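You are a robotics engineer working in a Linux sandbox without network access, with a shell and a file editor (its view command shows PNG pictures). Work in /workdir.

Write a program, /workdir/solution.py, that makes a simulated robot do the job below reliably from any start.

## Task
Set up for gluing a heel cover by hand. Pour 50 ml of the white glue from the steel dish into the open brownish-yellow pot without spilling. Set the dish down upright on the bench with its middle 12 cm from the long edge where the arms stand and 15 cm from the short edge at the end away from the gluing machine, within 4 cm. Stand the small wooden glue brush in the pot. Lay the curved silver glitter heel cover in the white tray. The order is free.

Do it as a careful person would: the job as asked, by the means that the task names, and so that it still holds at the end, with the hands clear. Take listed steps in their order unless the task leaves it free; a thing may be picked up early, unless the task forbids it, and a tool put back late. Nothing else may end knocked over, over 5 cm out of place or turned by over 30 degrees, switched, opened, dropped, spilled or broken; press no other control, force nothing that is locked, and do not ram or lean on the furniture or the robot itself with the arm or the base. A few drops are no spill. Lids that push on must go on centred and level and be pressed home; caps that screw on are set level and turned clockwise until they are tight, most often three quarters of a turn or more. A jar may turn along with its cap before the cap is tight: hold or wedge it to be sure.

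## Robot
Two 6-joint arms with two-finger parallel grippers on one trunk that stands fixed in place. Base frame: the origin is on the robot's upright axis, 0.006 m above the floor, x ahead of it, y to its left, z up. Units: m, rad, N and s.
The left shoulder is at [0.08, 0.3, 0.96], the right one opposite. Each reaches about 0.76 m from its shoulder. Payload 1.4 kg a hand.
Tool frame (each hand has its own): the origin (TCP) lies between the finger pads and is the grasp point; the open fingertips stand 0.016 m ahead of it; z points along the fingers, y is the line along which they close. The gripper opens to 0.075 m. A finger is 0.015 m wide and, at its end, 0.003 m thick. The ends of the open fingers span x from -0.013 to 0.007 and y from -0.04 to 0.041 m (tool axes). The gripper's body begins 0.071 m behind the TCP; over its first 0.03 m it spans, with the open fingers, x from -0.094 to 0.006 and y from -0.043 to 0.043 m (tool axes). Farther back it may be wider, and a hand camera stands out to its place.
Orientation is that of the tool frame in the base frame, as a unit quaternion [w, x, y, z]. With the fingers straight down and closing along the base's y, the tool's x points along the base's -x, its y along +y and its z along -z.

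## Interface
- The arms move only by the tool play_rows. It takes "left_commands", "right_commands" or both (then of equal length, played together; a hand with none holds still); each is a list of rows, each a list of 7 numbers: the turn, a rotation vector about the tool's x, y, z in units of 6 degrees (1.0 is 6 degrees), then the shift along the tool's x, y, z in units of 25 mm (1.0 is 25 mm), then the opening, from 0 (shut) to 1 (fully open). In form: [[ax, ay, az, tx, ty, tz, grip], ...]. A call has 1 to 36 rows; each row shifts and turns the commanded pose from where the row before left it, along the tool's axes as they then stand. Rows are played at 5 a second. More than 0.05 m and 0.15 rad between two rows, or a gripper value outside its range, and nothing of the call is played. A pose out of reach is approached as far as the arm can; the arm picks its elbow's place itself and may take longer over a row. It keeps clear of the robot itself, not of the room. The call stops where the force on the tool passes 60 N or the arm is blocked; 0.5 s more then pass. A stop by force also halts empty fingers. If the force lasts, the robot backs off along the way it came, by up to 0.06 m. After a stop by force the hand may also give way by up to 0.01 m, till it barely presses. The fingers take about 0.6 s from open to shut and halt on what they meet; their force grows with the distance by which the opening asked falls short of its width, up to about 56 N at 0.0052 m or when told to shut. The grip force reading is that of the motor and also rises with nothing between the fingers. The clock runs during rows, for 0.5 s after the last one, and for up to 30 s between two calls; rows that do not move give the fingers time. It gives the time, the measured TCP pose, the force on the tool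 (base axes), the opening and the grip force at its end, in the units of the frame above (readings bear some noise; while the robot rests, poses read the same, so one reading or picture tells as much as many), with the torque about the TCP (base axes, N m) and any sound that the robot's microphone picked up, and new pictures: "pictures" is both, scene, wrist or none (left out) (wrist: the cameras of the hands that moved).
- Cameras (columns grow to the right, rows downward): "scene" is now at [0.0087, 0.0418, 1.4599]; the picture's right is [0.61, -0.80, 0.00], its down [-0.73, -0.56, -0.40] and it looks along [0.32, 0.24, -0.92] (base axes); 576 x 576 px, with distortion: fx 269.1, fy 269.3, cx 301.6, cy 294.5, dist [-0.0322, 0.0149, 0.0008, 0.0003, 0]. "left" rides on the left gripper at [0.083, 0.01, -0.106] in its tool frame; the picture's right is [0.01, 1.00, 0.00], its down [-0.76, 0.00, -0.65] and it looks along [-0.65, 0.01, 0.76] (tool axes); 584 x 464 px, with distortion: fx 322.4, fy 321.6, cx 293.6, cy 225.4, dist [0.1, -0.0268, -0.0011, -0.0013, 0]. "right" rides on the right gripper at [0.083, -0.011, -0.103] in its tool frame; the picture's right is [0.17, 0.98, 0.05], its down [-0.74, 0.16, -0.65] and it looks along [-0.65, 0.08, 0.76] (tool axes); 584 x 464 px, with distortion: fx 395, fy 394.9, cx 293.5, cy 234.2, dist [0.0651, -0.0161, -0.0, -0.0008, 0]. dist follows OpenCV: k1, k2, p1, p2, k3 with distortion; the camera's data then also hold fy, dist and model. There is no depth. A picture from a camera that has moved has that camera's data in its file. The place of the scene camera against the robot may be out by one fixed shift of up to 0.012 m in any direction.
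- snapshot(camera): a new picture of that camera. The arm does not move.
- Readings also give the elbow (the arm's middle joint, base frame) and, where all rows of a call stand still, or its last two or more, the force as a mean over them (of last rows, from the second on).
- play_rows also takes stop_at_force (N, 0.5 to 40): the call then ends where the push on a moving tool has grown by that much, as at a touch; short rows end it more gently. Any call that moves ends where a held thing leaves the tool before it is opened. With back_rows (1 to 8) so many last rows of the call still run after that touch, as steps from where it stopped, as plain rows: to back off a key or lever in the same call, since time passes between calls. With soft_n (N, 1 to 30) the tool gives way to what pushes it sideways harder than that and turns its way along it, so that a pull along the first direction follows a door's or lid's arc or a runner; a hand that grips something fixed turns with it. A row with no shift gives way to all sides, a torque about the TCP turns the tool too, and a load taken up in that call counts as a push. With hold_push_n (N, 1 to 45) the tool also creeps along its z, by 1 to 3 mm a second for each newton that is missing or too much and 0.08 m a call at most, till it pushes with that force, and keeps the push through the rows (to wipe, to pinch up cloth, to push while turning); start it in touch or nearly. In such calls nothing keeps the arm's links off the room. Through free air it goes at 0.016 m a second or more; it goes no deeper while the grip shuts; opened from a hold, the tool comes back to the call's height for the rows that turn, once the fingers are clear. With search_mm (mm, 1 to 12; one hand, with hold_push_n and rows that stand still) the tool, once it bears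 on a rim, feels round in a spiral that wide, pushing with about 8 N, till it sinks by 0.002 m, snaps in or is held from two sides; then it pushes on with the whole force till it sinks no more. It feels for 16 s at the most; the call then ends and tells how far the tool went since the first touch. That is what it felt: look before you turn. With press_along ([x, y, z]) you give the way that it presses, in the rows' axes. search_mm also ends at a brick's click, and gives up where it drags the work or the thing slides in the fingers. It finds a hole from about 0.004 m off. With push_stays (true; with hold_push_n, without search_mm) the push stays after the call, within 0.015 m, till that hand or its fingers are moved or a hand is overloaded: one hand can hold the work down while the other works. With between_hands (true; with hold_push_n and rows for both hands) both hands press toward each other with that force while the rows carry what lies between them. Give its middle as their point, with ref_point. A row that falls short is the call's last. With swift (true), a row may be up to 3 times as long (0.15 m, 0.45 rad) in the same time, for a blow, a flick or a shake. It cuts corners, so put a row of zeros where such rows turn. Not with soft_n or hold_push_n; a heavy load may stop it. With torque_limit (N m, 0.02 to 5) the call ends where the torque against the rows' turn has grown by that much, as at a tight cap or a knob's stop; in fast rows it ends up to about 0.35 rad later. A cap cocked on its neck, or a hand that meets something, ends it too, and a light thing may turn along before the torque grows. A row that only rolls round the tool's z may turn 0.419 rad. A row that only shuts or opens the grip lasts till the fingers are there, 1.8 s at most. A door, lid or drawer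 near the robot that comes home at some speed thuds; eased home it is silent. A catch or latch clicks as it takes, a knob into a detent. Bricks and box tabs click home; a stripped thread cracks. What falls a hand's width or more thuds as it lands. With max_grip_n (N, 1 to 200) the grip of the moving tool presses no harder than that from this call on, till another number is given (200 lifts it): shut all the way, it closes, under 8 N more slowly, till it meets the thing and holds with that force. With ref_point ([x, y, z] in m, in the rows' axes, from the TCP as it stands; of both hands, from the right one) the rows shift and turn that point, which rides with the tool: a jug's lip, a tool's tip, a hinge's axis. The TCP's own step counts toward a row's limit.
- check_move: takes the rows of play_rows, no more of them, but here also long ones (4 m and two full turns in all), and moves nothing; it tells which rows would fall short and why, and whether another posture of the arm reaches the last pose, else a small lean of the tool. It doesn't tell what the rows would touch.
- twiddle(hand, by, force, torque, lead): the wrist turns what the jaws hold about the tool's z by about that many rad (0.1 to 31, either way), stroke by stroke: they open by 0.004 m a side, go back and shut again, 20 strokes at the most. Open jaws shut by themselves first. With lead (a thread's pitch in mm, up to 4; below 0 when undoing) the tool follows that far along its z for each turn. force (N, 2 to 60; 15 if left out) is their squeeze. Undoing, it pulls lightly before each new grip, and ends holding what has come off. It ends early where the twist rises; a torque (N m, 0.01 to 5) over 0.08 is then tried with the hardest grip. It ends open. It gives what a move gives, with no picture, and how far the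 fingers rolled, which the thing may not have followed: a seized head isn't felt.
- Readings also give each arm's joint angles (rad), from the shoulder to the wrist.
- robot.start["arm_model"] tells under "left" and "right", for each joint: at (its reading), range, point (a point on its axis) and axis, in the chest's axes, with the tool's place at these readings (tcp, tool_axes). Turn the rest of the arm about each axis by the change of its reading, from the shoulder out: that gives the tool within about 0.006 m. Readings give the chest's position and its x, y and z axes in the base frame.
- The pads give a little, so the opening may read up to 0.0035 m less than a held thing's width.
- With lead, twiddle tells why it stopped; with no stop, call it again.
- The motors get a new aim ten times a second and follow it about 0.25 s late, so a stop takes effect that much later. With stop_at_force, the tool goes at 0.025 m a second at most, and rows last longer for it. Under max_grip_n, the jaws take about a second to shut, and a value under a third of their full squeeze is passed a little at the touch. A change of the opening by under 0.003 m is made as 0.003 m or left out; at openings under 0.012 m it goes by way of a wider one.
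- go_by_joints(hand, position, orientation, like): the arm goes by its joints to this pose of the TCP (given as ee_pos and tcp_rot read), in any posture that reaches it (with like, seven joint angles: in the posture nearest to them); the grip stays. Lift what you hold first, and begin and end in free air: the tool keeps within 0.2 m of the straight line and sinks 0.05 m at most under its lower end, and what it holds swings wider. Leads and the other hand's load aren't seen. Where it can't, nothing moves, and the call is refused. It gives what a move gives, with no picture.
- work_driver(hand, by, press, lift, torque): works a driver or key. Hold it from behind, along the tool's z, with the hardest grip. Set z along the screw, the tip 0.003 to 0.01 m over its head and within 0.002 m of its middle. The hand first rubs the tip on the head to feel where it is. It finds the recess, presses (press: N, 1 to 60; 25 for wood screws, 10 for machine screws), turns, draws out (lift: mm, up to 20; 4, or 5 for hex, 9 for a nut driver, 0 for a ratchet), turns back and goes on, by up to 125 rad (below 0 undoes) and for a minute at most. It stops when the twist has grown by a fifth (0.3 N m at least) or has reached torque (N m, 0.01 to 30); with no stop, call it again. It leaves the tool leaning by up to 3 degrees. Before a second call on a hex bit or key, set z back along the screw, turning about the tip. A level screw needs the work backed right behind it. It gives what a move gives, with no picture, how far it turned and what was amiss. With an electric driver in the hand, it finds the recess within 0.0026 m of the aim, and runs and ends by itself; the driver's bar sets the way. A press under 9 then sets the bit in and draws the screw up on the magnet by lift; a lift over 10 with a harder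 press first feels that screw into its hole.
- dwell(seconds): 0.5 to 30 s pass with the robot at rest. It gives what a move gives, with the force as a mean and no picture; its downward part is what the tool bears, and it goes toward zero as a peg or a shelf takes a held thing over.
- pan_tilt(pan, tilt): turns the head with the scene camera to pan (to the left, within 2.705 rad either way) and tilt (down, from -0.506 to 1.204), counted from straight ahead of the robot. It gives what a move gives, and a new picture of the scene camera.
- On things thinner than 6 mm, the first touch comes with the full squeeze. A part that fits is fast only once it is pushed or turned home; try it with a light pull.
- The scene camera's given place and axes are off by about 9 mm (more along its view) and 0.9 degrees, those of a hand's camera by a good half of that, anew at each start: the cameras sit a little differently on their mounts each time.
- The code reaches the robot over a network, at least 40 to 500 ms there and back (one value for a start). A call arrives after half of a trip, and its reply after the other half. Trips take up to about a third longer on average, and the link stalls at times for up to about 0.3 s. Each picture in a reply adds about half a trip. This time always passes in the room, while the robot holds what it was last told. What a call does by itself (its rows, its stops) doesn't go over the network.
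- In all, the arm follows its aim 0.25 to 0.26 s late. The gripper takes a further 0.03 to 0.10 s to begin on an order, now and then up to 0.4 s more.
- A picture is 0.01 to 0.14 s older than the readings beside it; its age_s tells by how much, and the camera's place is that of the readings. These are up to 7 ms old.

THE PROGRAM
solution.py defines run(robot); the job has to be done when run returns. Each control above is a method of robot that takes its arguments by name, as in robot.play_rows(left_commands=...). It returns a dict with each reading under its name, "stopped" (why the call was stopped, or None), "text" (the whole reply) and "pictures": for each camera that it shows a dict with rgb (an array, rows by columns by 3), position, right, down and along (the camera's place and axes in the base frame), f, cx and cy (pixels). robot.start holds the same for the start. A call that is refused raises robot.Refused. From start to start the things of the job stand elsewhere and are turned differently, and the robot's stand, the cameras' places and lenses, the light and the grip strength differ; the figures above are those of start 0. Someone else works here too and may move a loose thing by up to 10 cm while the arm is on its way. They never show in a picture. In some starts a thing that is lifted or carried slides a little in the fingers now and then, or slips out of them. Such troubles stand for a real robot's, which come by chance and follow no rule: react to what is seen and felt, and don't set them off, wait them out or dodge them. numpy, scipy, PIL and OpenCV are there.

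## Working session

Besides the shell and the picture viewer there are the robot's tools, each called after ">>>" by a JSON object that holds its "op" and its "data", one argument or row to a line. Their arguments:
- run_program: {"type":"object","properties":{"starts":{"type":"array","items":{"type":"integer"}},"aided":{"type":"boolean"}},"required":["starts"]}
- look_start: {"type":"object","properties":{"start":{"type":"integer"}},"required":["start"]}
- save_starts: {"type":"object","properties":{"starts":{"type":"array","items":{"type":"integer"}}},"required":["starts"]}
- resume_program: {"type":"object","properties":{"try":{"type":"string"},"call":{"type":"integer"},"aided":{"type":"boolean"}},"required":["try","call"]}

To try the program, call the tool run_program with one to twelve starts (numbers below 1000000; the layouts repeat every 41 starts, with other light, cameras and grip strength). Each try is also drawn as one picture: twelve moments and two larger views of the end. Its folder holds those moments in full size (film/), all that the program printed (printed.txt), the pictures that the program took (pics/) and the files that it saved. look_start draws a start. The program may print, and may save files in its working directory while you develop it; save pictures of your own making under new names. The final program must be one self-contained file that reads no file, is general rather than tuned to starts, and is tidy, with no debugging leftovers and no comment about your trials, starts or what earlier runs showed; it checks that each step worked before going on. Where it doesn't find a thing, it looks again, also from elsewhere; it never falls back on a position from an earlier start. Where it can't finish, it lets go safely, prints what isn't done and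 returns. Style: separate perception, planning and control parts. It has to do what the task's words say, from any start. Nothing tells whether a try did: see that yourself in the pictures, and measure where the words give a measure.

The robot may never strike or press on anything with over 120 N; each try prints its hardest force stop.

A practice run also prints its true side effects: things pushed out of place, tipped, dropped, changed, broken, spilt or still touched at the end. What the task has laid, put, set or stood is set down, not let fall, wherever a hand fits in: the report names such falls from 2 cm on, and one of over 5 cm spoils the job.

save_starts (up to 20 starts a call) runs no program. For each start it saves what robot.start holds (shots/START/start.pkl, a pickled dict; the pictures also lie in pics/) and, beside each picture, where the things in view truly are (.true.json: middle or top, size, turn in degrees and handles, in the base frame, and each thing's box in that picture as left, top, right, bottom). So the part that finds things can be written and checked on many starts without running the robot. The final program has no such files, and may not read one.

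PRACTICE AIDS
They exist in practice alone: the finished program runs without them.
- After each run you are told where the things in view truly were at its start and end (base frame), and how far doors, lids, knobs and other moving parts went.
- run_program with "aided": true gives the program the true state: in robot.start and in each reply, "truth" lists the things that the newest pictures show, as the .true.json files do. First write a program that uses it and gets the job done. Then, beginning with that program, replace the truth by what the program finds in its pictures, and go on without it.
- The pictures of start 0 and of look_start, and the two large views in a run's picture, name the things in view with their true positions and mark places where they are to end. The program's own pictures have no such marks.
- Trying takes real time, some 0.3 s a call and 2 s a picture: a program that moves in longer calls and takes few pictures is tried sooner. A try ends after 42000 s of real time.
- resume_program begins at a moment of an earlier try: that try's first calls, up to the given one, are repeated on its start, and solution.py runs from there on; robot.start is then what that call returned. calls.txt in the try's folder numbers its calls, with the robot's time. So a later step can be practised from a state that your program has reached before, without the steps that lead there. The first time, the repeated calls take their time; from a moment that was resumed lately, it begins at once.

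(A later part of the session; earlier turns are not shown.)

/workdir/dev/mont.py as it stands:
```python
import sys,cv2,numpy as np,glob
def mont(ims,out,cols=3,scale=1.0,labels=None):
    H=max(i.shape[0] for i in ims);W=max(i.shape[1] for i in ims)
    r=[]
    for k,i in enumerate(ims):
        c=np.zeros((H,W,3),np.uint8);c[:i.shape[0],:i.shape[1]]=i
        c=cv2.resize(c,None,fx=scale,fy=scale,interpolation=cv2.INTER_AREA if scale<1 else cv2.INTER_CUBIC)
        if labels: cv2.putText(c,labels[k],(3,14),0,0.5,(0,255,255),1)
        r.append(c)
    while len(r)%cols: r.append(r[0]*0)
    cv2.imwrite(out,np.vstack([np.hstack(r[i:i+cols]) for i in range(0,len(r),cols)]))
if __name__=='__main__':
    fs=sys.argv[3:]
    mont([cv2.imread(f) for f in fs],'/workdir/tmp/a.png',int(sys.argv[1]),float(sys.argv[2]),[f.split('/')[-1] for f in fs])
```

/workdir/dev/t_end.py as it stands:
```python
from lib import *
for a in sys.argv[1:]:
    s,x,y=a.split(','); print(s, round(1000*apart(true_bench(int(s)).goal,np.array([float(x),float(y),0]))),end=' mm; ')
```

>>> {"op": "run_program", "data": {
  "starts": [10131,12013,12097,12183,12269,12353,12439,12526,12610,12696,12786,12871],
  "aided": false
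}}

```text
start 10131: the program ran to its end; ended at 344 s after 195 calls; force stops 0; side effects: none; picture: runs/055_start10131/film.png
truly, at the start (base frame, m): steel glue dish middle [0.618, -0.305, 0.799], turned -5.0 degrees; yellow glue pot middle [0.52, -0.183, 0.821], turned -47.0 degrees; bench back strip top [0.286, 0.058, 0.778], turned 129.0 degrees; glue brush middle [0.443, -0.224, 0.783], turned -73.0 degrees; long glitter heel cover middle [0.382, -0.076, 0.778], its own corners [[0.418, -0.057, 0.778], [0.397, -0.002, 0.778], [0.325, -0.126, 0.778], [0.382, -0.117, 0.778]], 100% lying open; white work tray middle [0.284, 0.058, 0.793], turned 110.0 degrees; batch card middle [0.355, 0.27, 0.787], turned 138.0 degrees; glued block of batch cards middle [0.355, 0.264, 0.783], turned 131.0 degrees; tally sheet middle [0.455, 0.367, 0.791], its own corners [[0.568, 0.366, 0.791], [0.493, 0.474, 0.791], [0.341, 0.369, 0.791], [0.416, 0.261, 0.791]], 100% lying open; tally book middle [0.468, 0.376, 0.785], turned 125.0 degrees; rubber stamp middle [0.42, 0.173, 0.819], turned 162.0 degrees; yellow pull ring middle [0.379, 0.435, 0.78], turned 137.0 degrees; glue pot lid middle [0.386, 0.506, 0.782], turned 129.0 degrees; large shoe heel middle [0.561, 0.148, 0.79], turned 13.0 degrees; large shoe heel middle [0.646, 0.334, 0.804], turned 105.0 degrees; medium shoe heel middle [0.621, 0.403, 0.789], turned 49.0 degrees
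truly, at the end (base frame, m): steel glue dish middle [0.647, -0.386, 0.799], turned -22.0 degrees; yellow glue pot middle [0.52, -0.183, 0.821], turned -47.0 degrees; bench back strip top [0.286, 0.058, 0.778], turned 129.0 degrees; glue brush middle [0.516, -0.177, 0.832], turned -88.0 degrees; long glitter heel cover middle [0.287, 0.063, 0.786], its own corners [[0.295, 0.095, 0.784], [0.238, 0.106, 0.782], [0.292, -0.002, 0.783], [0.316, 0.051, 0.783]], 100% lying open; white work tray middle [0.284, 0.058, 0.793], turned 110.0 degrees; yellow pull ring middle [0.379, 0.435, 0.78], turned 137.0 degrees; glue pot lid middle [0.386, 0.506, 0.782], turned 129.0 degrees; tally sheet middle [0.455, 0.367, 0.791], its own corners [[0.568, 0.366, 0.791], [0.493, 0.474, 0.791], [0.341, 0.369, 0.791], [0.416, 0.261, 0.791]], 100% lying open; wooden mallet middle [0.306, 0.564, 0.832], turned -170.0 degrees; tally book middle [0.468, 0.376, 0.785], turned 125.0 degrees; batch card middle [0.355, 0.27, 0.787], turned 138.0 degrees; glued block of batch cards middle [0.355, 0.264, 0.783], turned 131.0 degrees; tangle of rubber bands middle [0.257, 0.567, 0.798], turned 144.0 degrees; tangle of rubber bands middle [0.294, 0.616, 0.798], turned 144.0 degrees; bundle of maroon heel covers middle [0.412, 0.612, 0.781], turned 133.0 degrees
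Done: laying the heel cover in the tray.
Done: pouring 50 ml of glue into the pot without spilling.
Done: setting the dish down by the bench's corner.
Done: standing the brush in the pot.

start 12013: the program ran to its end; ended at 326 s after 201 calls; force stops 0; side effects: none; picture: runs/055_start12013/film.png
truly, at the start (base frame, m): steel glue dish middle [0.611, -0.233, 0.782], turned -121.0 degrees; yellow glue pot middle [0.542, -0.084, 0.804], turned -79.0 degrees; bench back strip top [0.28, 0.101, 0.761], turned 140.0 degrees; glue brush middle [0.472, -0.185, 0.766], turned -56.0 degrees; long glitter heel cover middle [0.4, -0.012, 0.761], its own corners [[0.431, 0.014, 0.761], [0.4, 0.064, 0.761], [0.353, -0.071, 0.761], [0.408, -0.052, 0.761]], 100% lying open; white work tray middle [0.301, 0.126, 0.776], turned -163.0 degrees; rubber stamp middle [0.42, 0.22, 0.802], turned 125.0 degrees; batch card middle [0.306, 0.322, 0.769], turned 149.0 degrees; glued block of batch cards middle [0.307, 0.316, 0.766], turned 142.0 degrees; large shoe heel middle [0.498, 0.293, 0.774], turned 98.0 degrees; tally sheet middle [0.385, 0.437, 0.774], its own corners [[0.496, 0.457, 0.774], [0.402, 0.548, 0.774], [0.274, 0.416, 0.774], [0.368, 0.325, 0.773]], 100% lying open; tally book middle [0.396, 0.448, 0.768], turned 136.0 degrees; small shoe heel middle [0.496, 0.138, 0.77], turned -24.0 degrees; medium shoe heel middle [0.573, 0.193, 0.772], turned -131.0 degrees; large shoe heel middle [0.578, 0.441, 0.787], turned 116.0 degrees; medium shoe heel middle [0.617, 0.338, 0.772], turned -98.0 degrees
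truly, at the end (base frame, m): steel glue dish middle [0.714, -0.284, 0.782], turned -75.0 degrees; yellow glue pot middle [0.544, -0.08, 0.804], turned -78.0 degrees; bench back strip top [0.28, 0.101, 0.761], turned 140.0 degrees; glue brush middle [0.542, -0.075, 0.814], turned -82.0 degrees; long glitter heel cover middle [0.304, 0.133, 0.769], its own corners [[0.277, 0.144, 0.765], [0.251, 0.092, 0.765], [0.371, 0.134, 0.766], [0.319, 0.16, 0.766]], 100% lying open; white work tray middle [0.301, 0.126, 0.776], turned -163.0 degrees; tally sheet middle [0.385, 0.437, 0.774], its own corners [[0.496, 0.457, 0.774], [0.402, 0.548, 0.774], [0.274, 0.416, 0.774], [0.368, 0.325, 0.773]], 100% lying open; tally book middle [0.396, 0.448, 0.768], turned 136.0 degrees; batch card middle [0.306, 0.322, 0.769], turned 149.0 degrees; yellow pull ring middle [0.298, 0.489, 0.763], turned 148.0 degrees; glued block of batch cards middle [0.307, 0.316, 0.766], turned 142.0 degrees; glue pot lid middle [0.291, 0.559, 0.765], turned 140.0 degrees; rubber stamp middle [0.42, 0.22, 0.802], turned 125.0 degrees; large shoe heel middle [0.498, 0.293, 0.774], turned 98.0 degrees; medium shoe heel middle [0.533, 0.512, 0.772], turned 64.0 degrees; large shoe heel middle [0.578, 0.441, 0.787], turned 116.0 degrees
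Done: laying the heel cover in the tray.
Done: pouring 50 ml of glue into the pot without spilling.
Done: setting the dish down by the bench's corner.
Done: standing the brush in the pot.

start 12097: the program ran to its end; ended at 337 s after 225 calls; force stops 0; side effects: none; picture: runs/055_start12097/film.png
truly, at the start (base frame, m): steel glue dish middle [0.608, -0.233, 0.775], turned -136.0 degrees; yellow glue pot middle [0.523, -0.073, 0.797], turned 43.0 degrees; bench back strip top [0.283, 0.106, 0.754], turned 138.0 degrees; glue brush middle [0.404, -0.115, 0.759], turned -112.0 degrees; long glitter heel cover middle [0.396, -0.009, 0.755], its own corners [[0.427, 0.016, 0.755], [0.399, 0.065, 0.755], [0.348, -0.065, 0.755], [0.403, -0.048, 0.755]], 100% lying open; white work tray middle [0.281, 0.089, 0.769], turned -20.0 degrees; rubber stamp middle [0.435, 0.221, 0.795], turned 137.0 degrees; batch card middle [0.316, 0.321, 0.763], turned 147.0 degrees; glued block of batch cards middle [0.317, 0.315, 0.759], turned 140.0 degrees; large shoe heel middle [0.491, 0.27, 0.767], turned 46.0 degrees; tally sheet middle [0.397, 0.43, 0.768], its own corners [[0.506, 0.446, 0.767], [0.418, 0.539, 0.767], [0.288, 0.414, 0.767], [0.377, 0.322, 0.767]], 100% lying open; tally book middle [0.409, 0.441, 0.762], turned 134.0 degrees; small shoe heel middle [0.523, 0.139, 0.764], turned 6.0 degrees; medium shoe heel middle [0.598, 0.201, 0.765], turned -147.0 degrees; medium shoe heel middle [0.552, 0.49, 0.765], turned 58.0 degrees; medium shoe heel middle [0.64, 0.327, 0.765], turned -108.0 degrees
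truly, at the end (base frame, m): steel glue dish middle [0.694, -0.283, 0.775], turned -130.0 degrees; yellow glue pot middle [0.523, -0.073, 0.797], turned 43.0 degrees; bench back strip top [0.283, 0.106, 0.754], turned 138.0 degrees; glue brush middle [0.54, -0.085, 0.814], turned 136.0 degrees; long glitter heel cover middle [0.272, 0.093, 0.763], its own corners [[0.25, 0.115, 0.76], [0.209, 0.076, 0.761], [0.329, 0.064, 0.759], [0.3, 0.113, 0.759]], 100% lying open; white work tray middle [0.281, 0.089, 0.769], turned -20.0 degrees; tally sheet middle [0.397, 0.43, 0.768], its own corners [[0.506, 0.446, 0.767], [0.418, 0.539, 0.767], [0.288, 0.414, 0.767], [0.377, 0.322, 0.767]], 100% lying open; tally book middle [0.409, 0.441, 0.762], turned 134.0 degrees; batch card middle [0.316, 0.321, 0.763], turned 147.0 degrees; yellow pull ring middle [0.273, 0.476, 0.757], turned 114.0 degrees; glued block of batch cards middle [0.317, 0.315, 0.759], turned 140.0 degrees; glue pot lid middle [0.31, 0.553, 0.759], turned 138.0 degrees; rubber stamp middle [0.435, 0.221, 0.795], turned 137.0 degrees; wooden mallet middle [0.223, 0.597, 0.808], turned -161.0 degrees; large shoe heel middle [0.491, 0.27, 0.767], turned 46.0 degrees; tangle of rubber bands middle [0.176, 0.592, 0.774], turned 153.0 degrees
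Done: laying the heel cover in the tray.
Done: pouring 50 ml of glue into the pot without spilling.
Done: setting the dish down by the bench's corner.
Done: standing the brush in the pot.

start 12183: the program ran to its end; ended at 345 s after 184 calls; force stops 0; side effects: none; picture: runs/055_start12183/film.png
truly, at the start (base frame, m): steel glue dish middle [0.576, -0.254, 0.774], turned -55.0 degrees; yellow glue pot middle [0.484, -0.145, 0.797], turned 115.0 degrees; bench back strip top [0.295, 0.016, 0.754], turned 130.0 degrees; glue brush middle [0.392, -0.262, 0.759], turned 94.0 degrees; long glitter heel cover middle [0.389, -0.114, 0.755], its own corners [[0.424, -0.094, 0.755], [0.403, -0.041, 0.754], [0.334, -0.163, 0.755], [0.391, -0.154, 0.754]], 100% lying open; white work tray middle [0.308, 0.082, 0.769], turned -54.0 degrees; tally sheet middle [0.454, 0.32, 0.767], its own corners [[0.565, 0.32, 0.767], [0.49, 0.424, 0.767], [0.344, 0.32, 0.767], [0.418, 0.216, 0.766]], 100% lying open; tally book middle [0.468, 0.329, 0.761], turned 126.0 degrees; batch card middle [0.358, 0.224, 0.763], turned 139.0 degrees; yellow pull ring middle [0.38, 0.385, 0.756], turned 138.0 degrees; glued block of batch cards middle [0.359, 0.218, 0.759], turned 132.0 degrees; glue pot lid middle [0.386, 0.454, 0.758], turned 130.0 degrees; rubber stamp middle [0.455, 0.091, 0.794], turned 108.0 degrees; large shoe heel middle [0.541, 0.142, 0.766], turned 52.0 degrees; medium shoe heel middle [0.617, 0.357, 0.765], turned 50.0 degrees; large shoe heel middle [0.642, 0.29, 0.78], turned 106.0 degrees
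truly, at the end (base frame, m): steel glue dish middle [0.663, -0.433, 0.774], turned -122.0 degrees; yellow glue pot middle [0.486, -0.144, 0.797], turned 115.0 degrees; bench back strip top [0.295, 0.016, 0.754], turned 130.0 degrees; glue brush middle [0.486, -0.138, 0.807], turned -90.0 degrees; long glitter heel cover middle [0.312, 0.1, 0.762], its own corners [[0.306, 0.133, 0.758], [0.252, 0.116, 0.758], [0.337, 0.041, 0.759], [0.348, 0.097, 0.759]], 100% lying open; white work tray middle [0.308, 0.082, 0.769], turned -54.0 degrees; wooden mallet middle [0.307, 0.511, 0.808], turned -169.0 degrees; glue pot lid middle [0.386, 0.454, 0.758], turned 130.0 degrees; yellow pull ring middle [0.38, 0.385, 0.756], turned 138.0 degrees; tangle of rubber bands middle [0.259, 0.512, 0.773], turned 144.0 degrees; tangle of rubber bands middle [0.294, 0.561, 0.773], turned 144.0 degrees; tally sheet middle [0.454, 0.32, 0.767], its own corners [[0.565, 0.32, 0.767], [0.49, 0.424, 0.767], [0.344, 0.32, 0.767], [0.418, 0.216, 0.766]], 100% lying open; tally book middle [0.468, 0.329, 0.761], turned 126.0 degrees; bundle of maroon heel covers middle [0.409, 0.558, 0.757], turned 134.0 degrees; tangle of rubber bands middle [0.191, 0.561, 0.773], turned 144.0 degrees; batch card middle [0.358, 0.224, 0.763], turned 139.0 degrees
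Done: laying the heel cover in the tray.
Done: pouring 50 ml of glue into the pot without spilling.
Done: setting the dish down by the bench's corner.
Done: standing the brush in the pot.

start 12269: the program ran to its end; ended at 344 s after 214 calls; force stops 0; side effects: none; picture: runs/055_start12269/film.png
truly, at the start (base frame, m): steel glue dish middle [0.631, -0.242, 0.754], turned -73.0 degrees; yellow glue pot middle [0.562, -0.132, 0.776], turned 76.0 degrees; bench back strip top [0.323, 0.068, 0.734], turned 130.0 degrees; glue brush middle [0.435, -0.171, 0.738], turned -140.0 degrees; long glitter heel cover middle [0.418, -0.058, 0.734], its own corners [[0.452, -0.039, 0.734], [0.431, 0.013, 0.734], [0.365, -0.108, 0.734], [0.42, -0.097, 0.734]], 100% lying open; white work tray middle [0.291, 0.039, 0.748], turned 80.0 degrees; batch card middle [0.383, 0.274, 0.742], turned 139.0 degrees; glued block of batch cards middle [0.383, 0.268, 0.739], turned 132.0 degrees; yellow pull ring middle [0.402, 0.433, 0.736], turned 138.0 degrees; tally sheet middle [0.476, 0.37, 0.747], its own corners [[0.585, 0.371, 0.747], [0.51, 0.473, 0.747], [0.367, 0.368, 0.747], [0.442, 0.266, 0.747]], 100% lying open; rubber stamp middle [0.465, 0.154, 0.774], turned 112.0 degrees; wooden mallet middle [0.328, 0.555, 0.786], turned -168.0 degrees; tally book middle [0.489, 0.379, 0.741], turned 126.0 degrees; glue pot lid middle [0.407, 0.501, 0.738], turned 130.0 degrees; tangle of rubber bands middle [0.281, 0.556, 0.753], turned 145.0 degrees; tangle of rubber bands middle [0.315, 0.605, 0.753], turned 145.0 degrees
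truly, at the end (base frame, m): steel glue dish middle [0.663, -0.351, 0.754], turned -45.0 degrees; yellow glue pot middle [0.568, -0.13, 0.776], turned 76.0 degrees; bench back strip top [0.323, 0.068, 0.734], turned 130.0 degrees; glue brush middle [0.567, -0.121, 0.794], turned -79.0 degrees; long glitter heel cover middle [0.291, 0.046, 0.74], its own corners [[0.317, 0.071, 0.738], [0.274, 0.107, 0.738], [0.254, -0.004, 0.738], [0.308, 0.012, 0.739]], 100% lying open; white work tray middle [0.291, 0.039, 0.748], turned 80.0 degrees; wooden mallet middle [0.328, 0.555, 0.786], turned -168.0 degrees; yellow pull ring middle [0.402, 0.433, 0.736], turned 138.0 degrees; glue pot lid middle [0.407, 0.501, 0.738], turned 130.0 degrees; tangle of rubber bands middle [0.281, 0.556, 0.753], turned 145.0 degrees; tally sheet middle [0.476, 0.37, 0.747], its own corners [[0.585, 0.371, 0.747], [0.51, 0.473, 0.747], [0.367, 0.368, 0.747], [0.442, 0.266, 0.747]], 100% lying open; batch card middle [0.383, 0.274, 0.742], turned 139.0 degrees; glued block of batch cards middle [0.383, 0.268, 0.739], turned 132.0 degrees; tally book middle [0.489, 0.379, 0.741], turned 126.0 degrees; tangle of rubber bands middle [0.315, 0.605, 0.753], turned 145.0 degrees; tangle of rubber bands middle [0.214, 0.603, 0.752], turned 145.0 degrees
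Done: laying the heel cover in the tray.
Done: pouring 50 ml of glue into the pot without spilling.
Done: setting the dish down by the bench's corner.
Done: standing the brush in the pot.

start 12353: the program ran to its end; ended at 390 s after 203 calls; force stops 0; side effects: none; picture: runs/055_start12353/film.png
truly, at the start (base frame, m): steel glue dish middle [0.552, -0.228, 0.763], turned -102.0 degrees; yellow glue pot middle [0.494, -0.073, 0.785], turned -50.0 degrees; bench back strip top [0.259, 0.062, 0.743], turned 133.0 degrees; glue brush middle [0.413, -0.17, 0.748], turned -1.0 degrees; long glitter heel cover middle [0.36, -0.059, 0.744], its own corners [[0.393, -0.038, 0.744], [0.369, 0.013, 0.744], [0.309, -0.11, 0.744], [0.364, -0.098, 0.744]], 100% lying open; white work tray middle [0.251, -0.031, 0.758], turned -135.0 degrees; tally sheet middle [0.397, 0.37, 0.757], its own corners [[0.505, 0.377, 0.756], [0.426, 0.474, 0.756], [0.289, 0.363, 0.756], [0.368, 0.265, 0.756]], 100% lying open; tally book middle [0.409, 0.379, 0.75], turned 129.0 degrees; batch card middle [0.309, 0.27, 0.752], turned 142.0 degrees; rubber stamp middle [0.379, 0.182, 0.783], turned 140.0 degrees; glued block of batch cards middle [0.309, 0.264, 0.748], turned 135.0 degrees; large shoe heel middle [0.467, 0.204, 0.756], turned 32.0 degrees; yellow pull ring middle [0.32, 0.429, 0.746], turned 141.0 degrees; large shoe heel middle [0.582, 0.352, 0.769], turned 110.0 degrees; medium shoe heel middle [0.52, 0.463, 0.754], turned 21.0 degrees; glue pot lid middle [0.322, 0.497, 0.748], turned 133.0 degrees
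truly, at the end (base frame, m): steel glue dish middle [0.625, -0.342, 0.763], turned -80.0 degrees; yellow glue pot middle [0.494, -0.073, 0.785], turned -49.0 degrees; bench back strip top [0.259, 0.062, 0.743], turned 133.0 degrees; glue brush middle [0.498, -0.077, 0.795], turned 127.0 degrees; long glitter heel cover middle [0.243, -0.033, 0.752], its own corners [[0.214, -0.04, 0.748], [0.232, -0.093, 0.748], [0.293, 0.001, 0.748], [0.238, -0.002, 0.748]], 96% lying open; white work tray middle [0.251, -0.031, 0.758], turned -135.0 degrees; yellow pull ring middle [0.32, 0.429, 0.746], turned 141.0 degrees; tally sheet middle [0.397, 0.37, 0.757], its own corners [[0.505, 0.377, 0.756], [0.426, 0.474, 0.756], [0.289, 0.363, 0.756], [0.368, 0.265, 0.756]], 100% lying open; glue pot lid middle [0.322, 0.497, 0.748], turned 133.0 degrees; tally book middle [0.409, 0.379, 0.75], turned 129.0 degrees; batch card middle [0.309, 0.27, 0.752], turned 142.0 degrees; wooden mallet middle [0.24, 0.547, 0.796], turned -166.0 degrees; glued block of batch cards middle [0.309, 0.264, 0.748], turned 135.0 degrees; tangle of rubber bands middle [0.194, 0.546, 0.762], turned 148.0 degrees; bundle of maroon heel covers middle [0.338, 0.6, 0.746], turned 138.0 degrees; medium shoe heel middle [0.52, 0.463, 0.754], turned 21.0 degrees
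Done: laying the heel cover in the tray.
Done: pouring 50 ml of glue into the pot without spilling.
Done: setting the dish down by the bench's corner.
Done: standing the brush in the pot.

start 12439: the program ran to its end; ended at 338 s after 222 calls; force stops 0; side effects: none; picture: runs/055_start12439/film.png
truly, at the start (base frame, m): steel glue dish middle [0.654, -0.255, 0.78], turned 61.0 degrees; yellow glue pot middle [0.499, -0.097, 0.802], turned -145.0 degrees; bench back strip top [0.293, 0.069, 0.76], turned 135.0 degrees; glue brush middle [0.594, -0.182, 0.765], turned 46.0 degrees; long glitter heel cover middle [0.4, -0.051, 0.761], its own corners [[0.433, -0.028, 0.76], [0.406, 0.023, 0.76], [0.35, -0.105, 0.761], [0.405, -0.09, 0.76]], 100% lying open; white work tray middle [0.218, 0.124, 0.775], turned -46.0 degrees; batch card middle [0.336, 0.282, 0.769], turned 144.0 degrees; glued block of batch cards middle [0.337, 0.276, 0.765], turned 137.0 degrees; rubber stamp middle [0.432, 0.204, 0.8], turned 124.0 degrees; tally sheet middle [0.422, 0.387, 0.773], its own corners [[0.532, 0.398, 0.773], [0.448, 0.495, 0.773], [0.312, 0.376, 0.773], [0.396, 0.28, 0.773]], 100% lying open; tally book middle [0.434, 0.397, 0.767], turned 131.0 degrees; yellow pull ring middle [0.342, 0.445, 0.762], turned 143.0 degrees; large shoe heel middle [0.551, 0.235, 0.772], turned 9.0 degrees; large shoe heel middle [0.611, 0.376, 0.786], turned 112.0 degrees; glue pot lid middle [0.341, 0.514, 0.764], turned 135.0 degrees; small shoe heel middle [0.506, 0.101, 0.769], turned -1.0 degrees
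truly, at the end (base frame, m): steel glue dish middle [0.688, -0.338, 0.78], turned 57.0 degrees; yellow glue pot middle [0.5, -0.096, 0.802], turned -144.0 degrees; bench back strip top [0.293, 0.069, 0.76], turned 135.0 degrees; glue brush middle [0.5, -0.09, 0.813], turned -89.0 degrees; long glitter heel cover middle [0.232, 0.126, 0.77], its own corners [[0.236, 0.096, 0.766], [0.288, 0.117, 0.764], [0.21, 0.178, 0.767], [0.203, 0.122, 0.764]], 96% lying open; white work tray middle [0.218, 0.124, 0.775], turned -46.0 degrees; yellow pull ring middle [0.342, 0.445, 0.762], turned 143.0 degrees; tally sheet middle [0.422, 0.387, 0.773], its own corners [[0.532, 0.398, 0.773], [0.448, 0.495, 0.773], [0.312, 0.376, 0.773], [0.396, 0.28, 0.773]], 100% lying open; tally book middle [0.434, 0.397, 0.767], turned 131.0 degrees; glue pot lid middle [0.341, 0.514, 0.764], turned 135.0 degrees; batch card middle [0.336, 0.282, 0.769], turned 144.0 degrees; glued block of batch cards middle [0.337, 0.276, 0.765], turned 137.0 degrees; wooden mallet middle [0.256, 0.562, 0.813], turned -164.0 degrees; tangle of rubber bands middle [0.209, 0.559, 0.779], turned 150.0 degrees; rubber stamp middle [0.432, 0.204, 0.8], turned 124.0 degrees; tangle of rubber bands middle [0.239, 0.611, 0.779], turned 150.0 degrees
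Done: laying the heel cover in the tray.
Done: pouring 50 ml of glue into the pot without spilling.
Done: setting the dish down by the bench's corner.
Done: standing the brush in the pot.

start 12526: the program ran to its end; ended at 382 s after 229 calls; force stops 0; side effects: none; picture: runs/055_start12526/film.png
truly, at the start (base frame, m): steel glue dish middle [0.649, -0.301, 0.764], turned -67.0 degrees; yellow glue pot middle [0.567, -0.176, 0.786], turned -117.0 degrees; bench back strip top [0.303, 0.039, 0.744], turned 132.0 degrees; glue brush middle [0.456, -0.226, 0.749], turned -101.0 degrees; long glitter heel cover middle [0.403, -0.086, 0.744], its own corners [[0.437, -0.065, 0.744], [0.414, -0.013, 0.744], [0.35, -0.138, 0.744], [0.406, -0.126, 0.744]], 100% lying open; white work tray middle [0.258, 0.082, 0.759], turned 26.0 degrees; batch card middle [0.357, 0.25, 0.753], turned 141.0 degrees; tally sheet middle [0.45, 0.35, 0.757], its own corners [[0.56, 0.355, 0.757], [0.481, 0.456, 0.757], [0.339, 0.345, 0.757], [0.418, 0.244, 0.757]], 100% lying open; glued block of batch cards middle [0.358, 0.244, 0.749], turned 134.0 degrees; tally book middle [0.462, 0.36, 0.751], turned 128.0 degrees; yellow pull ring middle [0.372, 0.412, 0.746], turned 140.0 degrees; rubber stamp middle [0.416, 0.145, 0.784], turned 133.0 degrees; glue pot lid middle [0.375, 0.481, 0.748], turned 132.0 degrees; large shoe heel middle [0.563, 0.158, 0.756], turned 80.0 degrees; medium shoe heel middle [0.61, 0.394, 0.755], turned 52.0 degrees; large shoe heel middle [0.638, 0.328, 0.77], turned 108.0 degrees
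truly, at the end (base frame, m): steel glue dish middle [0.663, -0.38, 0.764], turned -73.0 degrees; yellow glue pot middle [0.567, -0.176, 0.786], turned -117.0 degrees; bench back strip top [0.303, 0.039, 0.744], turned 132.0 degrees; glue brush middle [0.572, -0.182, 0.797], turned 102.0 degrees; long glitter heel cover middle [0.247, 0.076, 0.752], its own corners [[0.28, 0.08, 0.749], [0.265, 0.135, 0.748], [0.19, 0.053, 0.749], [0.246, 0.044, 0.748]], 100% lying open; white work tray middle [0.258, 0.082, 0.759], turned 26.0 degrees; yellow pull ring middle [0.372, 0.412, 0.746], turned 140.0 degrees; wooden mallet middle [0.294, 0.534, 0.797], turned -167.0 degrees; glue pot lid middle [0.375, 0.481, 0.748], turned 132.0 degrees; tangle of rubber bands middle [0.246, 0.534, 0.763], turned 147.0 degrees; tally sheet middle [0.45, 0.35, 0.757], its own corners [[0.56, 0.355, 0.757], [0.481, 0.456, 0.757], [0.339, 0.345, 0.757], [0.418, 0.244, 0.757]], 100% lying open; tally book middle [0.462, 0.36, 0.751], turned 128.0 degrees; tangle of rubber bands middle [0.279, 0.584, 0.763], turned 147.0 degrees; batch card middle [0.357, 0.25, 0.753], turned 141.0 degrees; glued block of batch cards middle [0.358, 0.244, 0.749], turned 134.0 degrees; bundle of maroon heel covers middle [0.394, 0.586, 0.747], turned 137.0 degrees
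Done: laying the heel cover in the tray.
Done: pouring 50 ml of glue into the pot without spilling.
Done: setting the dish down by the bench's corner.
Done: standing the brush in the pot.

start 12610: the program ran to its end; ended at 363 s after 232 calls; force stops 0; side effects: none; picture: runs/055_start12610/film.png
truly, at the start (base frame, m): steel glue dish middle [0.669, -0.255, 0.792], turned -152.0 degrees; yellow glue pot middle [0.596, -0.043, 0.815], turned 95.0 degrees; bench back strip top [0.33, 0.116, 0.772], turned 140.0 degrees; glue brush middle [0.513, -0.172, 0.776], turned 153.0 degrees; long glitter heel cover middle [0.448, 0.003, 0.772], its own corners [[0.48, 0.028, 0.772], [0.449, 0.078, 0.772], [0.402, -0.056, 0.772], [0.457, -0.037, 0.772]], 100% lying open; white work tray middle [0.265, 0.093, 0.787], turned 142.0 degrees; rubber stamp middle [0.455, 0.271, 0.813], turned 153.0 degrees; batch card middle [0.358, 0.336, 0.781], turned 149.0 degrees; glued block of batch cards middle [0.359, 0.33, 0.777], turned 142.0 degrees; tally sheet middle [0.437, 0.449, 0.785], its own corners [[0.548, 0.469, 0.785], [0.455, 0.56, 0.785], [0.326, 0.43, 0.785], [0.419, 0.338, 0.785]], 100% lying open; tally book middle [0.449, 0.461, 0.779], turned 135.0 degrees; large shoe heel middle [0.593, 0.251, 0.784], turned 77.0 degrees; yellow pull ring middle [0.351, 0.502, 0.774], turned 148.0 degrees; small shoe heel middle [0.542, 0.146, 0.781], turned -58.0 degrees; medium shoe heel middle [0.654, 0.37, 0.783], turned -115.0 degrees; large shoe heel middle [0.63, 0.452, 0.798], turned 116.0 degrees
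truly, at the end (base frame, m): steel glue dish middle [0.759, -0.264, 0.792], turned -167.0 degrees; yellow glue pot middle [0.595, -0.043, 0.815], turned 95.0 degrees; bench back strip top [0.33, 0.116, 0.772], turned 140.0 degrees; glue brush middle [0.578, -0.036, 0.832], turned 19.0 degrees; long glitter heel cover middle [0.267, 0.095, 0.78], its own corners [[0.259, 0.125, 0.777], [0.204, 0.108, 0.776], [0.306, 0.043, 0.776], [0.299, 0.1, 0.777]], 98% lying open; white work tray middle [0.265, 0.093, 0.787], turned 142.0 degrees; batch card middle [0.358, 0.336, 0.781], turned 149.0 degrees; glued block of batch cards middle [0.359, 0.33, 0.777], turned 142.0 degrees; tally sheet middle [0.437, 0.449, 0.785], its own corners [[0.548, 0.469, 0.785], [0.455, 0.56, 0.785], [0.326, 0.43, 0.785], [0.419, 0.338, 0.785]], 100% lying open; yellow pull ring middle [0.351, 0.502, 0.774], turned 148.0 degrees; tally book middle [0.449, 0.461, 0.779], turned 135.0 degrees; glue pot lid middle [0.345, 0.572, 0.776], turned 140.0 degrees; rubber stamp middle [0.455, 0.271, 0.813], turned 153.0 degrees; wooden mallet middle [0.255, 0.614, 0.826], turned -159.0 degrees; tangle of rubber bands middle [0.207, 0.608, 0.791], turned 154.0 degrees; tangle of rubber bands middle [0.234, 0.663, 0.791], turned 154.0 degrees
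Done: laying the heel cover in the tray.
Done: pouring 50 ml of glue into the pot without spilling.
Done: setting the dish down by the bench's corner.
Done: standing the brush in the pot.

start 12696: the program ran to its end; ended at 368 s after 230 calls; force stops 0; side effects: none; picture: runs/055_start12696/film.png
truly, at the start (base frame, m): steel glue dish middle [0.571, -0.261, 0.766], turned 110.0 degrees; yellow glue pot middle [0.552, -0.045, 0.788], turned -34.0 degrees; bench back strip top [0.328, 0.091, 0.746], turned 133.0 degrees; glue brush middle [0.462, -0.154, 0.75], turned 149.0 degrees; long glitter heel cover middle [0.43, -0.033, 0.746], its own corners [[0.464, -0.011, 0.746], [0.44, 0.04, 0.746], [0.378, -0.085, 0.746], [0.434, -0.072, 0.746]], 100% lying open; white work tray middle [0.287, 0.197, 0.761], turned -48.0 degrees; batch card middle [0.38, 0.303, 0.754], turned 142.0 degrees; glued block of batch cards middle [0.381, 0.296, 0.75], turned 135.0 degrees; rubber stamp middle [0.444, 0.194, 0.786], turned 136.0 degrees; tally sheet middle [0.47, 0.404, 0.758], its own corners [[0.581, 0.411, 0.758], [0.5, 0.51, 0.758], [0.36, 0.398, 0.758], [0.44, 0.298, 0.758]], 100% lying open; tally book middle [0.483, 0.414, 0.753], turned 129.0 degrees; yellow pull ring middle [0.392, 0.465, 0.748], turned 141.0 degrees; large shoe heel middle [0.572, 0.203, 0.758], turned 29.0 degrees; glue pot lid middle [0.394, 0.534, 0.75], turned 133.0 degrees; small shoe heel middle [0.551, 0.099, 0.755], turned -12.0 degrees; large shoe heel middle [0.659, 0.385, 0.772], turned 109.0 degrees
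truly, at the end (base frame, m): steel glue dish middle [0.692, -0.321, 0.766], turned 133.0 degrees; yellow glue pot middle [0.554, -0.045, 0.788], turned -34.0 degrees; bench back strip top [0.328, 0.091, 0.746], turned 133.0 degrees; glue brush middle [0.562, -0.043, 0.807], turned -13.0 degrees; long glitter heel cover middle [0.281, 0.212, 0.755], its own corners [[0.274, 0.241, 0.75], [0.22, 0.224, 0.75], [0.316, 0.162, 0.75], [0.31, 0.219, 0.75]], 96% lying open; white work tray middle [0.287, 0.197, 0.761], turned -48.0 degrees; yellow pull ring middle [0.392, 0.465, 0.748], turned 141.0 degrees; wooden mallet middle [0.312, 0.586, 0.799], turned -166.0 degrees; batch card middle [0.38, 0.303, 0.754], turned 142.0 degrees; tally sheet middle [0.47, 0.404, 0.758], its own corners [[0.581, 0.411, 0.758], [0.5, 0.51, 0.758], [0.36, 0.398, 0.758], [0.44, 0.298, 0.758]], 100% lying open; glue pot lid middle [0.394, 0.534, 0.75], turned 133.0 degrees; glued block of batch cards middle [0.381, 0.296, 0.75], turned 135.0 degrees; tally book middle [0.483, 0.414, 0.753], turned 129.0 degrees; tangle of rubber bands middle [0.264, 0.585, 0.765], turned 148.0 degrees; tangle of rubber bands middle [0.296, 0.635, 0.765], turned 148.0 degrees; rubber stamp middle [0.444, 0.194, 0.786], turned 136.0 degrees
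Done: laying the heel cover in the tray.
Done: pouring 50 ml of glue into the pot without spilling.
Done: setting the dish down by the bench's corner.
Done: standing the brush in the pot.

start 12786: the program ran to its end; ended at 361 s after 235 calls; force stops 0; side effects: none; picture: runs/055_start12786/film.png
truly, at the start (base frame, m): steel glue dish middle [0.556, -0.189, 0.77], turned -166.0 degrees; yellow glue pot middle [0.478, -0.077, 0.792], turned 136.0 degrees; bench back strip top [0.265, 0.078, 0.749], turned 133.0 degrees; glue brush middle [0.445, -0.243, 0.754], turned 148.0 degrees; long glitter heel cover middle [0.367, -0.046, 0.75], its own corners [[0.4, -0.025, 0.75], [0.377, 0.027, 0.75], [0.315, -0.099, 0.75], [0.37, -0.086, 0.75]], 100% lying open; white work tray middle [0.221, 0.124, 0.764], turned -100.0 degrees; batch card middle [0.317, 0.289, 0.758], turned 142.0 degrees; tally sheet middle [0.408, 0.39, 0.763], its own corners [[0.518, 0.397, 0.762], [0.438, 0.497, 0.763], [0.298, 0.384, 0.763], [0.378, 0.284, 0.762]], 100% lying open; glued block of batch cards middle [0.318, 0.283, 0.754], turned 135.0 degrees; tally book middle [0.421, 0.4, 0.757], turned 129.0 degrees; large shoe heel middle [0.489, 0.204, 0.762], turned 79.0 degrees; rubber stamp middle [0.419, 0.148, 0.79], turned 123.0 degrees; yellow pull ring middle [0.33, 0.452, 0.752], turned 141.0 degrees; large shoe heel middle [0.596, 0.371, 0.775], turned 109.0 degrees; small shoe heel middle [0.521, 0.116, 0.759], turned -33.0 degrees; medium shoe heel middle [0.546, 0.468, 0.76], turned 68.0 degrees
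truly, at the end (base frame, m): steel glue dish middle [0.629, -0.334, 0.77], turned -163.0 degrees; yellow glue pot middle [0.478, -0.077, 0.792], turned 136.0 degrees; bench back strip top [0.265, 0.078, 0.749], turned 133.0 degrees; glue brush middle [0.498, -0.085, 0.809], turned 143.0 degrees; long glitter heel cover middle [0.23, 0.124, 0.759], its own corners [[0.209, 0.101, 0.754], [0.259, 0.074, 0.754], [0.258, 0.172, 0.756], [0.208, 0.146, 0.754]], 95% lying open; white work tray middle [0.221, 0.124, 0.764], turned -100.0 degrees; yellow pull ring middle [0.33, 0.452, 0.752], turned 141.0 degrees; tally sheet middle [0.408, 0.39, 0.763], its own corners [[0.518, 0.397, 0.762], [0.438, 0.497, 0.763], [0.298, 0.384, 0.763], [0.378, 0.284, 0.762]], 100% lying open; tally book middle [0.421, 0.4, 0.757], turned 129.0 degrees; glue pot lid middle [0.332, 0.521, 0.754], turned 133.0 degrees; batch card middle [0.317, 0.289, 0.758], turned 142.0 degrees; glued block of batch cards middle [0.318, 0.283, 0.754], turned 135.0 degrees; wooden mallet middle [0.25, 0.572, 0.803], turned -166.0 degrees; tangle of rubber bands middle [0.202, 0.571, 0.769], turned 147.0 degrees; bundle of maroon heel covers middle [0.35, 0.626, 0.753], turned 137.0 degrees; medium shoe heel middle [0.546, 0.468, 0.76], turned 68.0 degrees
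Done: laying the heel cover in the tray.
Done: pouring 50 ml of glue into the pot without spilling.
Done: setting the dish down by the bench's corner.
Done: standing the brush in the pot.

start 12871: the program ran to its end; ended at 374 s after 216 calls; force stops 0; side effects: none; picture: runs/055_start12871/film.png
truly, at the start (base frame, m): steel glue dish middle [0.596, -0.309, 0.762], turned -132.0 degrees; yellow glue pot middle [0.516, -0.219, 0.784], turned 139.0 degrees; bench back strip top [0.307, 0.005, 0.741], turned 129.0 degrees; glue brush middle [0.429, -0.307, 0.746], turned -86.0 degrees; long glitter heel cover middle [0.4, -0.126, 0.742], its own corners [[0.435, -0.107, 0.742], [0.415, -0.054, 0.742], [0.345, -0.175, 0.742], [0.401, -0.166, 0.742]], 100% lying open; white work tray middle [0.332, -0.005, 0.756], turned -102.0 degrees; tally sheet middle [0.472, 0.307, 0.754], its own corners [[0.582, 0.305, 0.754], [0.509, 0.41, 0.754], [0.361, 0.308, 0.754], [0.434, 0.203, 0.754]], 100% lying open; yellow pull ring middle [0.398, 0.373, 0.744], turned 137.0 degrees; tally book middle [0.485, 0.315, 0.748], turned 125.0 degrees; batch card middle [0.374, 0.212, 0.75], turned 138.0 degrees; glued block of batch cards middle [0.374, 0.206, 0.746], turned 131.0 degrees; glue pot lid middle [0.405, 0.442, 0.746], turned 129.0 degrees; rubber stamp middle [0.462, 0.081, 0.782], turned 110.0 degrees; tangle of rubber bands middle [0.279, 0.502, 0.761], turned 144.0 degrees; large shoe heel middle [0.57, 0.145, 0.754], turned 15.0 degrees; wooden mallet middle [0.327, 0.499, 0.795], turned -170.0 degrees
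truly, at the end (base frame, m): steel glue dish middle [0.665, -0.442, 0.762], turned -141.0 degrees; yellow glue pot middle [0.516, -0.219, 0.784], turned 139.0 degrees; bench back strip top [0.307, 0.005, 0.741], turned 129.0 degrees; glue brush middle [0.526, -0.237, 0.801], turned 110.0 degrees; long glitter heel cover middle [0.332, 0.002, 0.749], its own corners [[0.361, 0.016, 0.746], [0.336, 0.067, 0.746], [0.287, -0.045, 0.746], [0.341, -0.029, 0.746]], 100% lying open; white work tray middle [0.332, -0.005, 0.756], turned -102.0 degrees; wooden mallet middle [0.327, 0.499, 0.795], turned -170.0 degrees; tangle of rubber bands middle [0.279, 0.502, 0.761], turned 144.0 degrees; glue pot lid middle [0.405, 0.442, 0.746], turned 129.0 degrees; yellow pull ring middle [0.398, 0.373, 0.744], turned 137.0 degrees; tangle of rubber bands middle [0.315, 0.55, 0.761], turned 144.0 degrees; tangle of rubber bands middle [0.212, 0.551, 0.76], turned 144.0 degrees; tally sheet middle [0.472, 0.307, 0.754], its own corners [[0.582, 0.305, 0.754], [0.509, 0.41, 0.754], [0.361, 0.308, 0.754], [0.434, 0.203, 0.754]], 100% lying open; bundle of maroon heel covers middle [0.43, 0.545, 0.745], turned 133.0 degrees; tally book middle [0.485, 0.315, 0.748], turned 125.0 degrees; tangle of rubber bands middle [0.246, 0.6, 0.761], turned 144.0 degrees
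Done: laying the heel cover in the tray.
Done: pouring 50 ml of glue into the pot without spilling.
Done: setting the dish down by the bench's corner.
Done: standing the brush in the pot.
```

```bash
cd /workdir && cmp solution.py tmp/final_v7.py && cmp solution.py runs/055_start12871/solution.py && echo same; cd dev && export OMP_NUM_THREADS=1 && python t_end.py 10131,0.647,-0.386 12013,0.714,-0.284 12097,0.694,-0.283 12183,0.663,-0.433 12269,0.663,-0.351 12353,0.625,-0.342 12439,0.688,-0.338 12526,0.663,-0.38 12610,0.759,-0.264 12696,0.692,-0.321 12786,0.629,-0.334 12871,0.665,-0.442; echo
sed -i 's/^END=.*/END={10131:(.647,-.386),12013:(.714,-.284),12097:(.694,-.283),12183:(.663,-.433),12269:(.663,-.351),12353:(.625,-.342),12439:(.688,-.338),12526:(.663,-.38),12610:(.759,-.264),12696:(.692,-.321),12786:(.629,-.334),12871:(.665,-.442)}/; s/050_/055_/g' t_ml.py && python t_ml.py; grep -n go_by_joints ../runs/055_*/calls.txt; for d in ../runs/055_*; do echo -n "${d##*start}:$(ls $d/pics/*.png | wc -l) "; done; echo; python mont.py 4 0.6 $(for d in ../runs/055_*; do ls $d/pics/*_right.png | tail -1; done); grep -n "print(\|open(\|pickle\|truth\|imwrite" ../solution.py
```

```text
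same
10131 17 mm; 12013 4 mm; 12097 6 mm; 12183 21 mm; 12269 10 mm; 12353 3 mm; 12439 8 mm; 12526 8 mm; 12610 1 mm; 12696 11 mm; 12786 11 mm; 12871 15 mm; 
10131 [('008', 92.0), ('074', 91.3)] [('172', 43.1), ('174', 43.7)] 48.2
12013 [('009', 96.1), ('094', 95.1)] [('188', 47.8), ('190', 50.9)] 46.2
12097 [('009', 89.3), ('090', 86.3)] [('185', 34.8), ('187', 38.6)] 51.1
12183 [('009', 79.1), ('087', 76.9)] [('173', 25.5), ('175', 26.2)] 52.2
12269 [('009', 77.3), ('080', 77.0)] [('174', 24.6), ('176', 24.8)] 52.4
12353 [('009', 79.1), ('089', 78.5)] [('181', 27.6), ('183', 28.4)] 50.8
12439 [('009', 74.5), ('098', 73.8)] [('192', 28.2), ('194', 30.1)] 45.0
12526 [('009', 88.5), ('094', 89.0)] [('190', 37.6), ('192', 36.3)] 51.8
12610 [('008', 77.1), ('091', 76.3)] [('183', 29.2), ('185', 30.8)] 46.7
12696 [('008', 76.3), ('102', 75.6)] [('186', 24.2), ('188', 23.4)] 52.1
12786 [('008', 86.5), ('089', 85.8)] [('178', 39.9), ('181', 40.4)] 46.0
12871 [('009', 74.2), ('078', 71.2)] [('168', 19.1), ('171', 20.4)] 53.0
10131:41 12013:40 12097:40 12183:37 12269:40 12353:41 12439:45 12526:41 12610:41 12696:44 12786:45 12871:41 
2398:        print(f"Not done: {step.words}: {trouble}." if trouble else f"Done: {step.words}.")
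```

View /workdir/tmp/a.png

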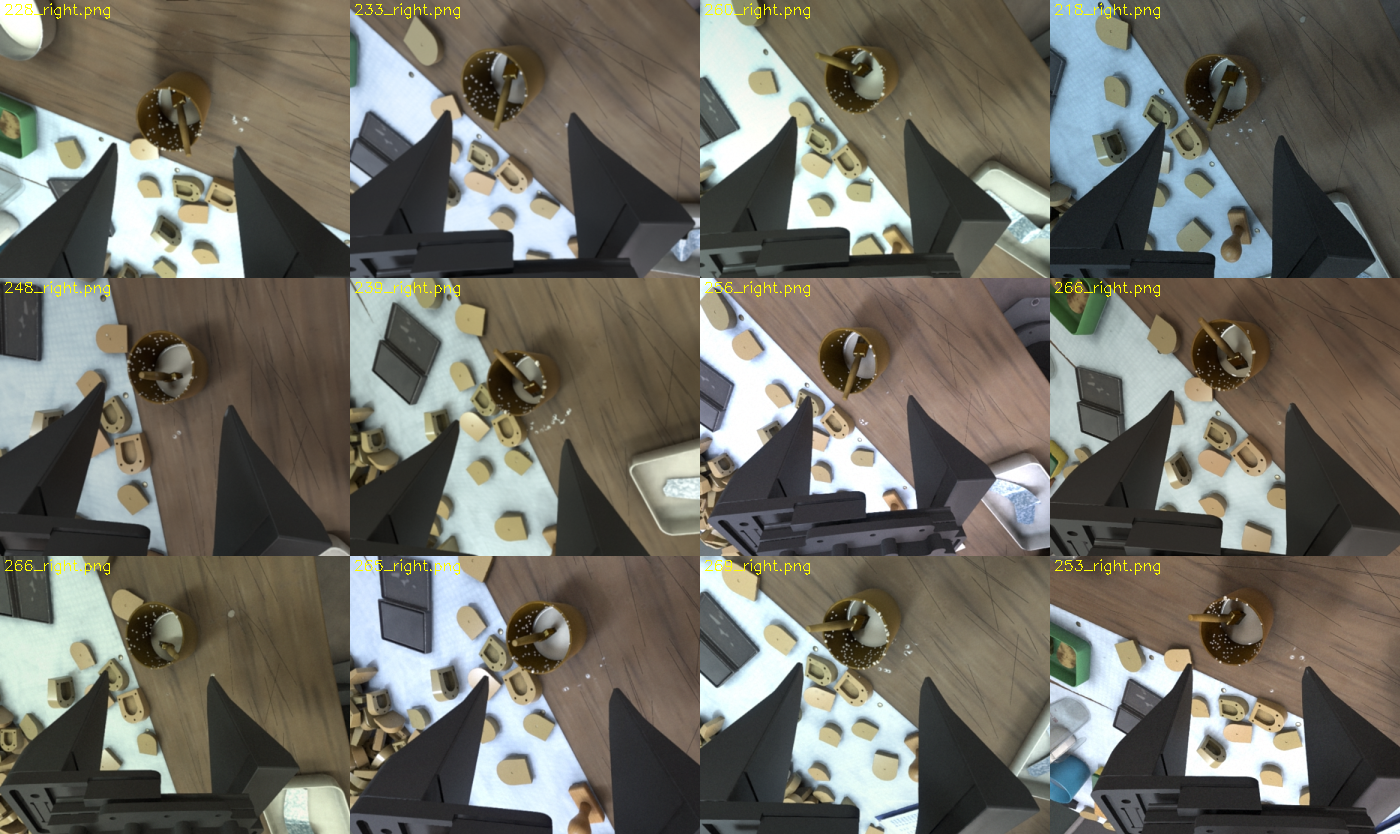

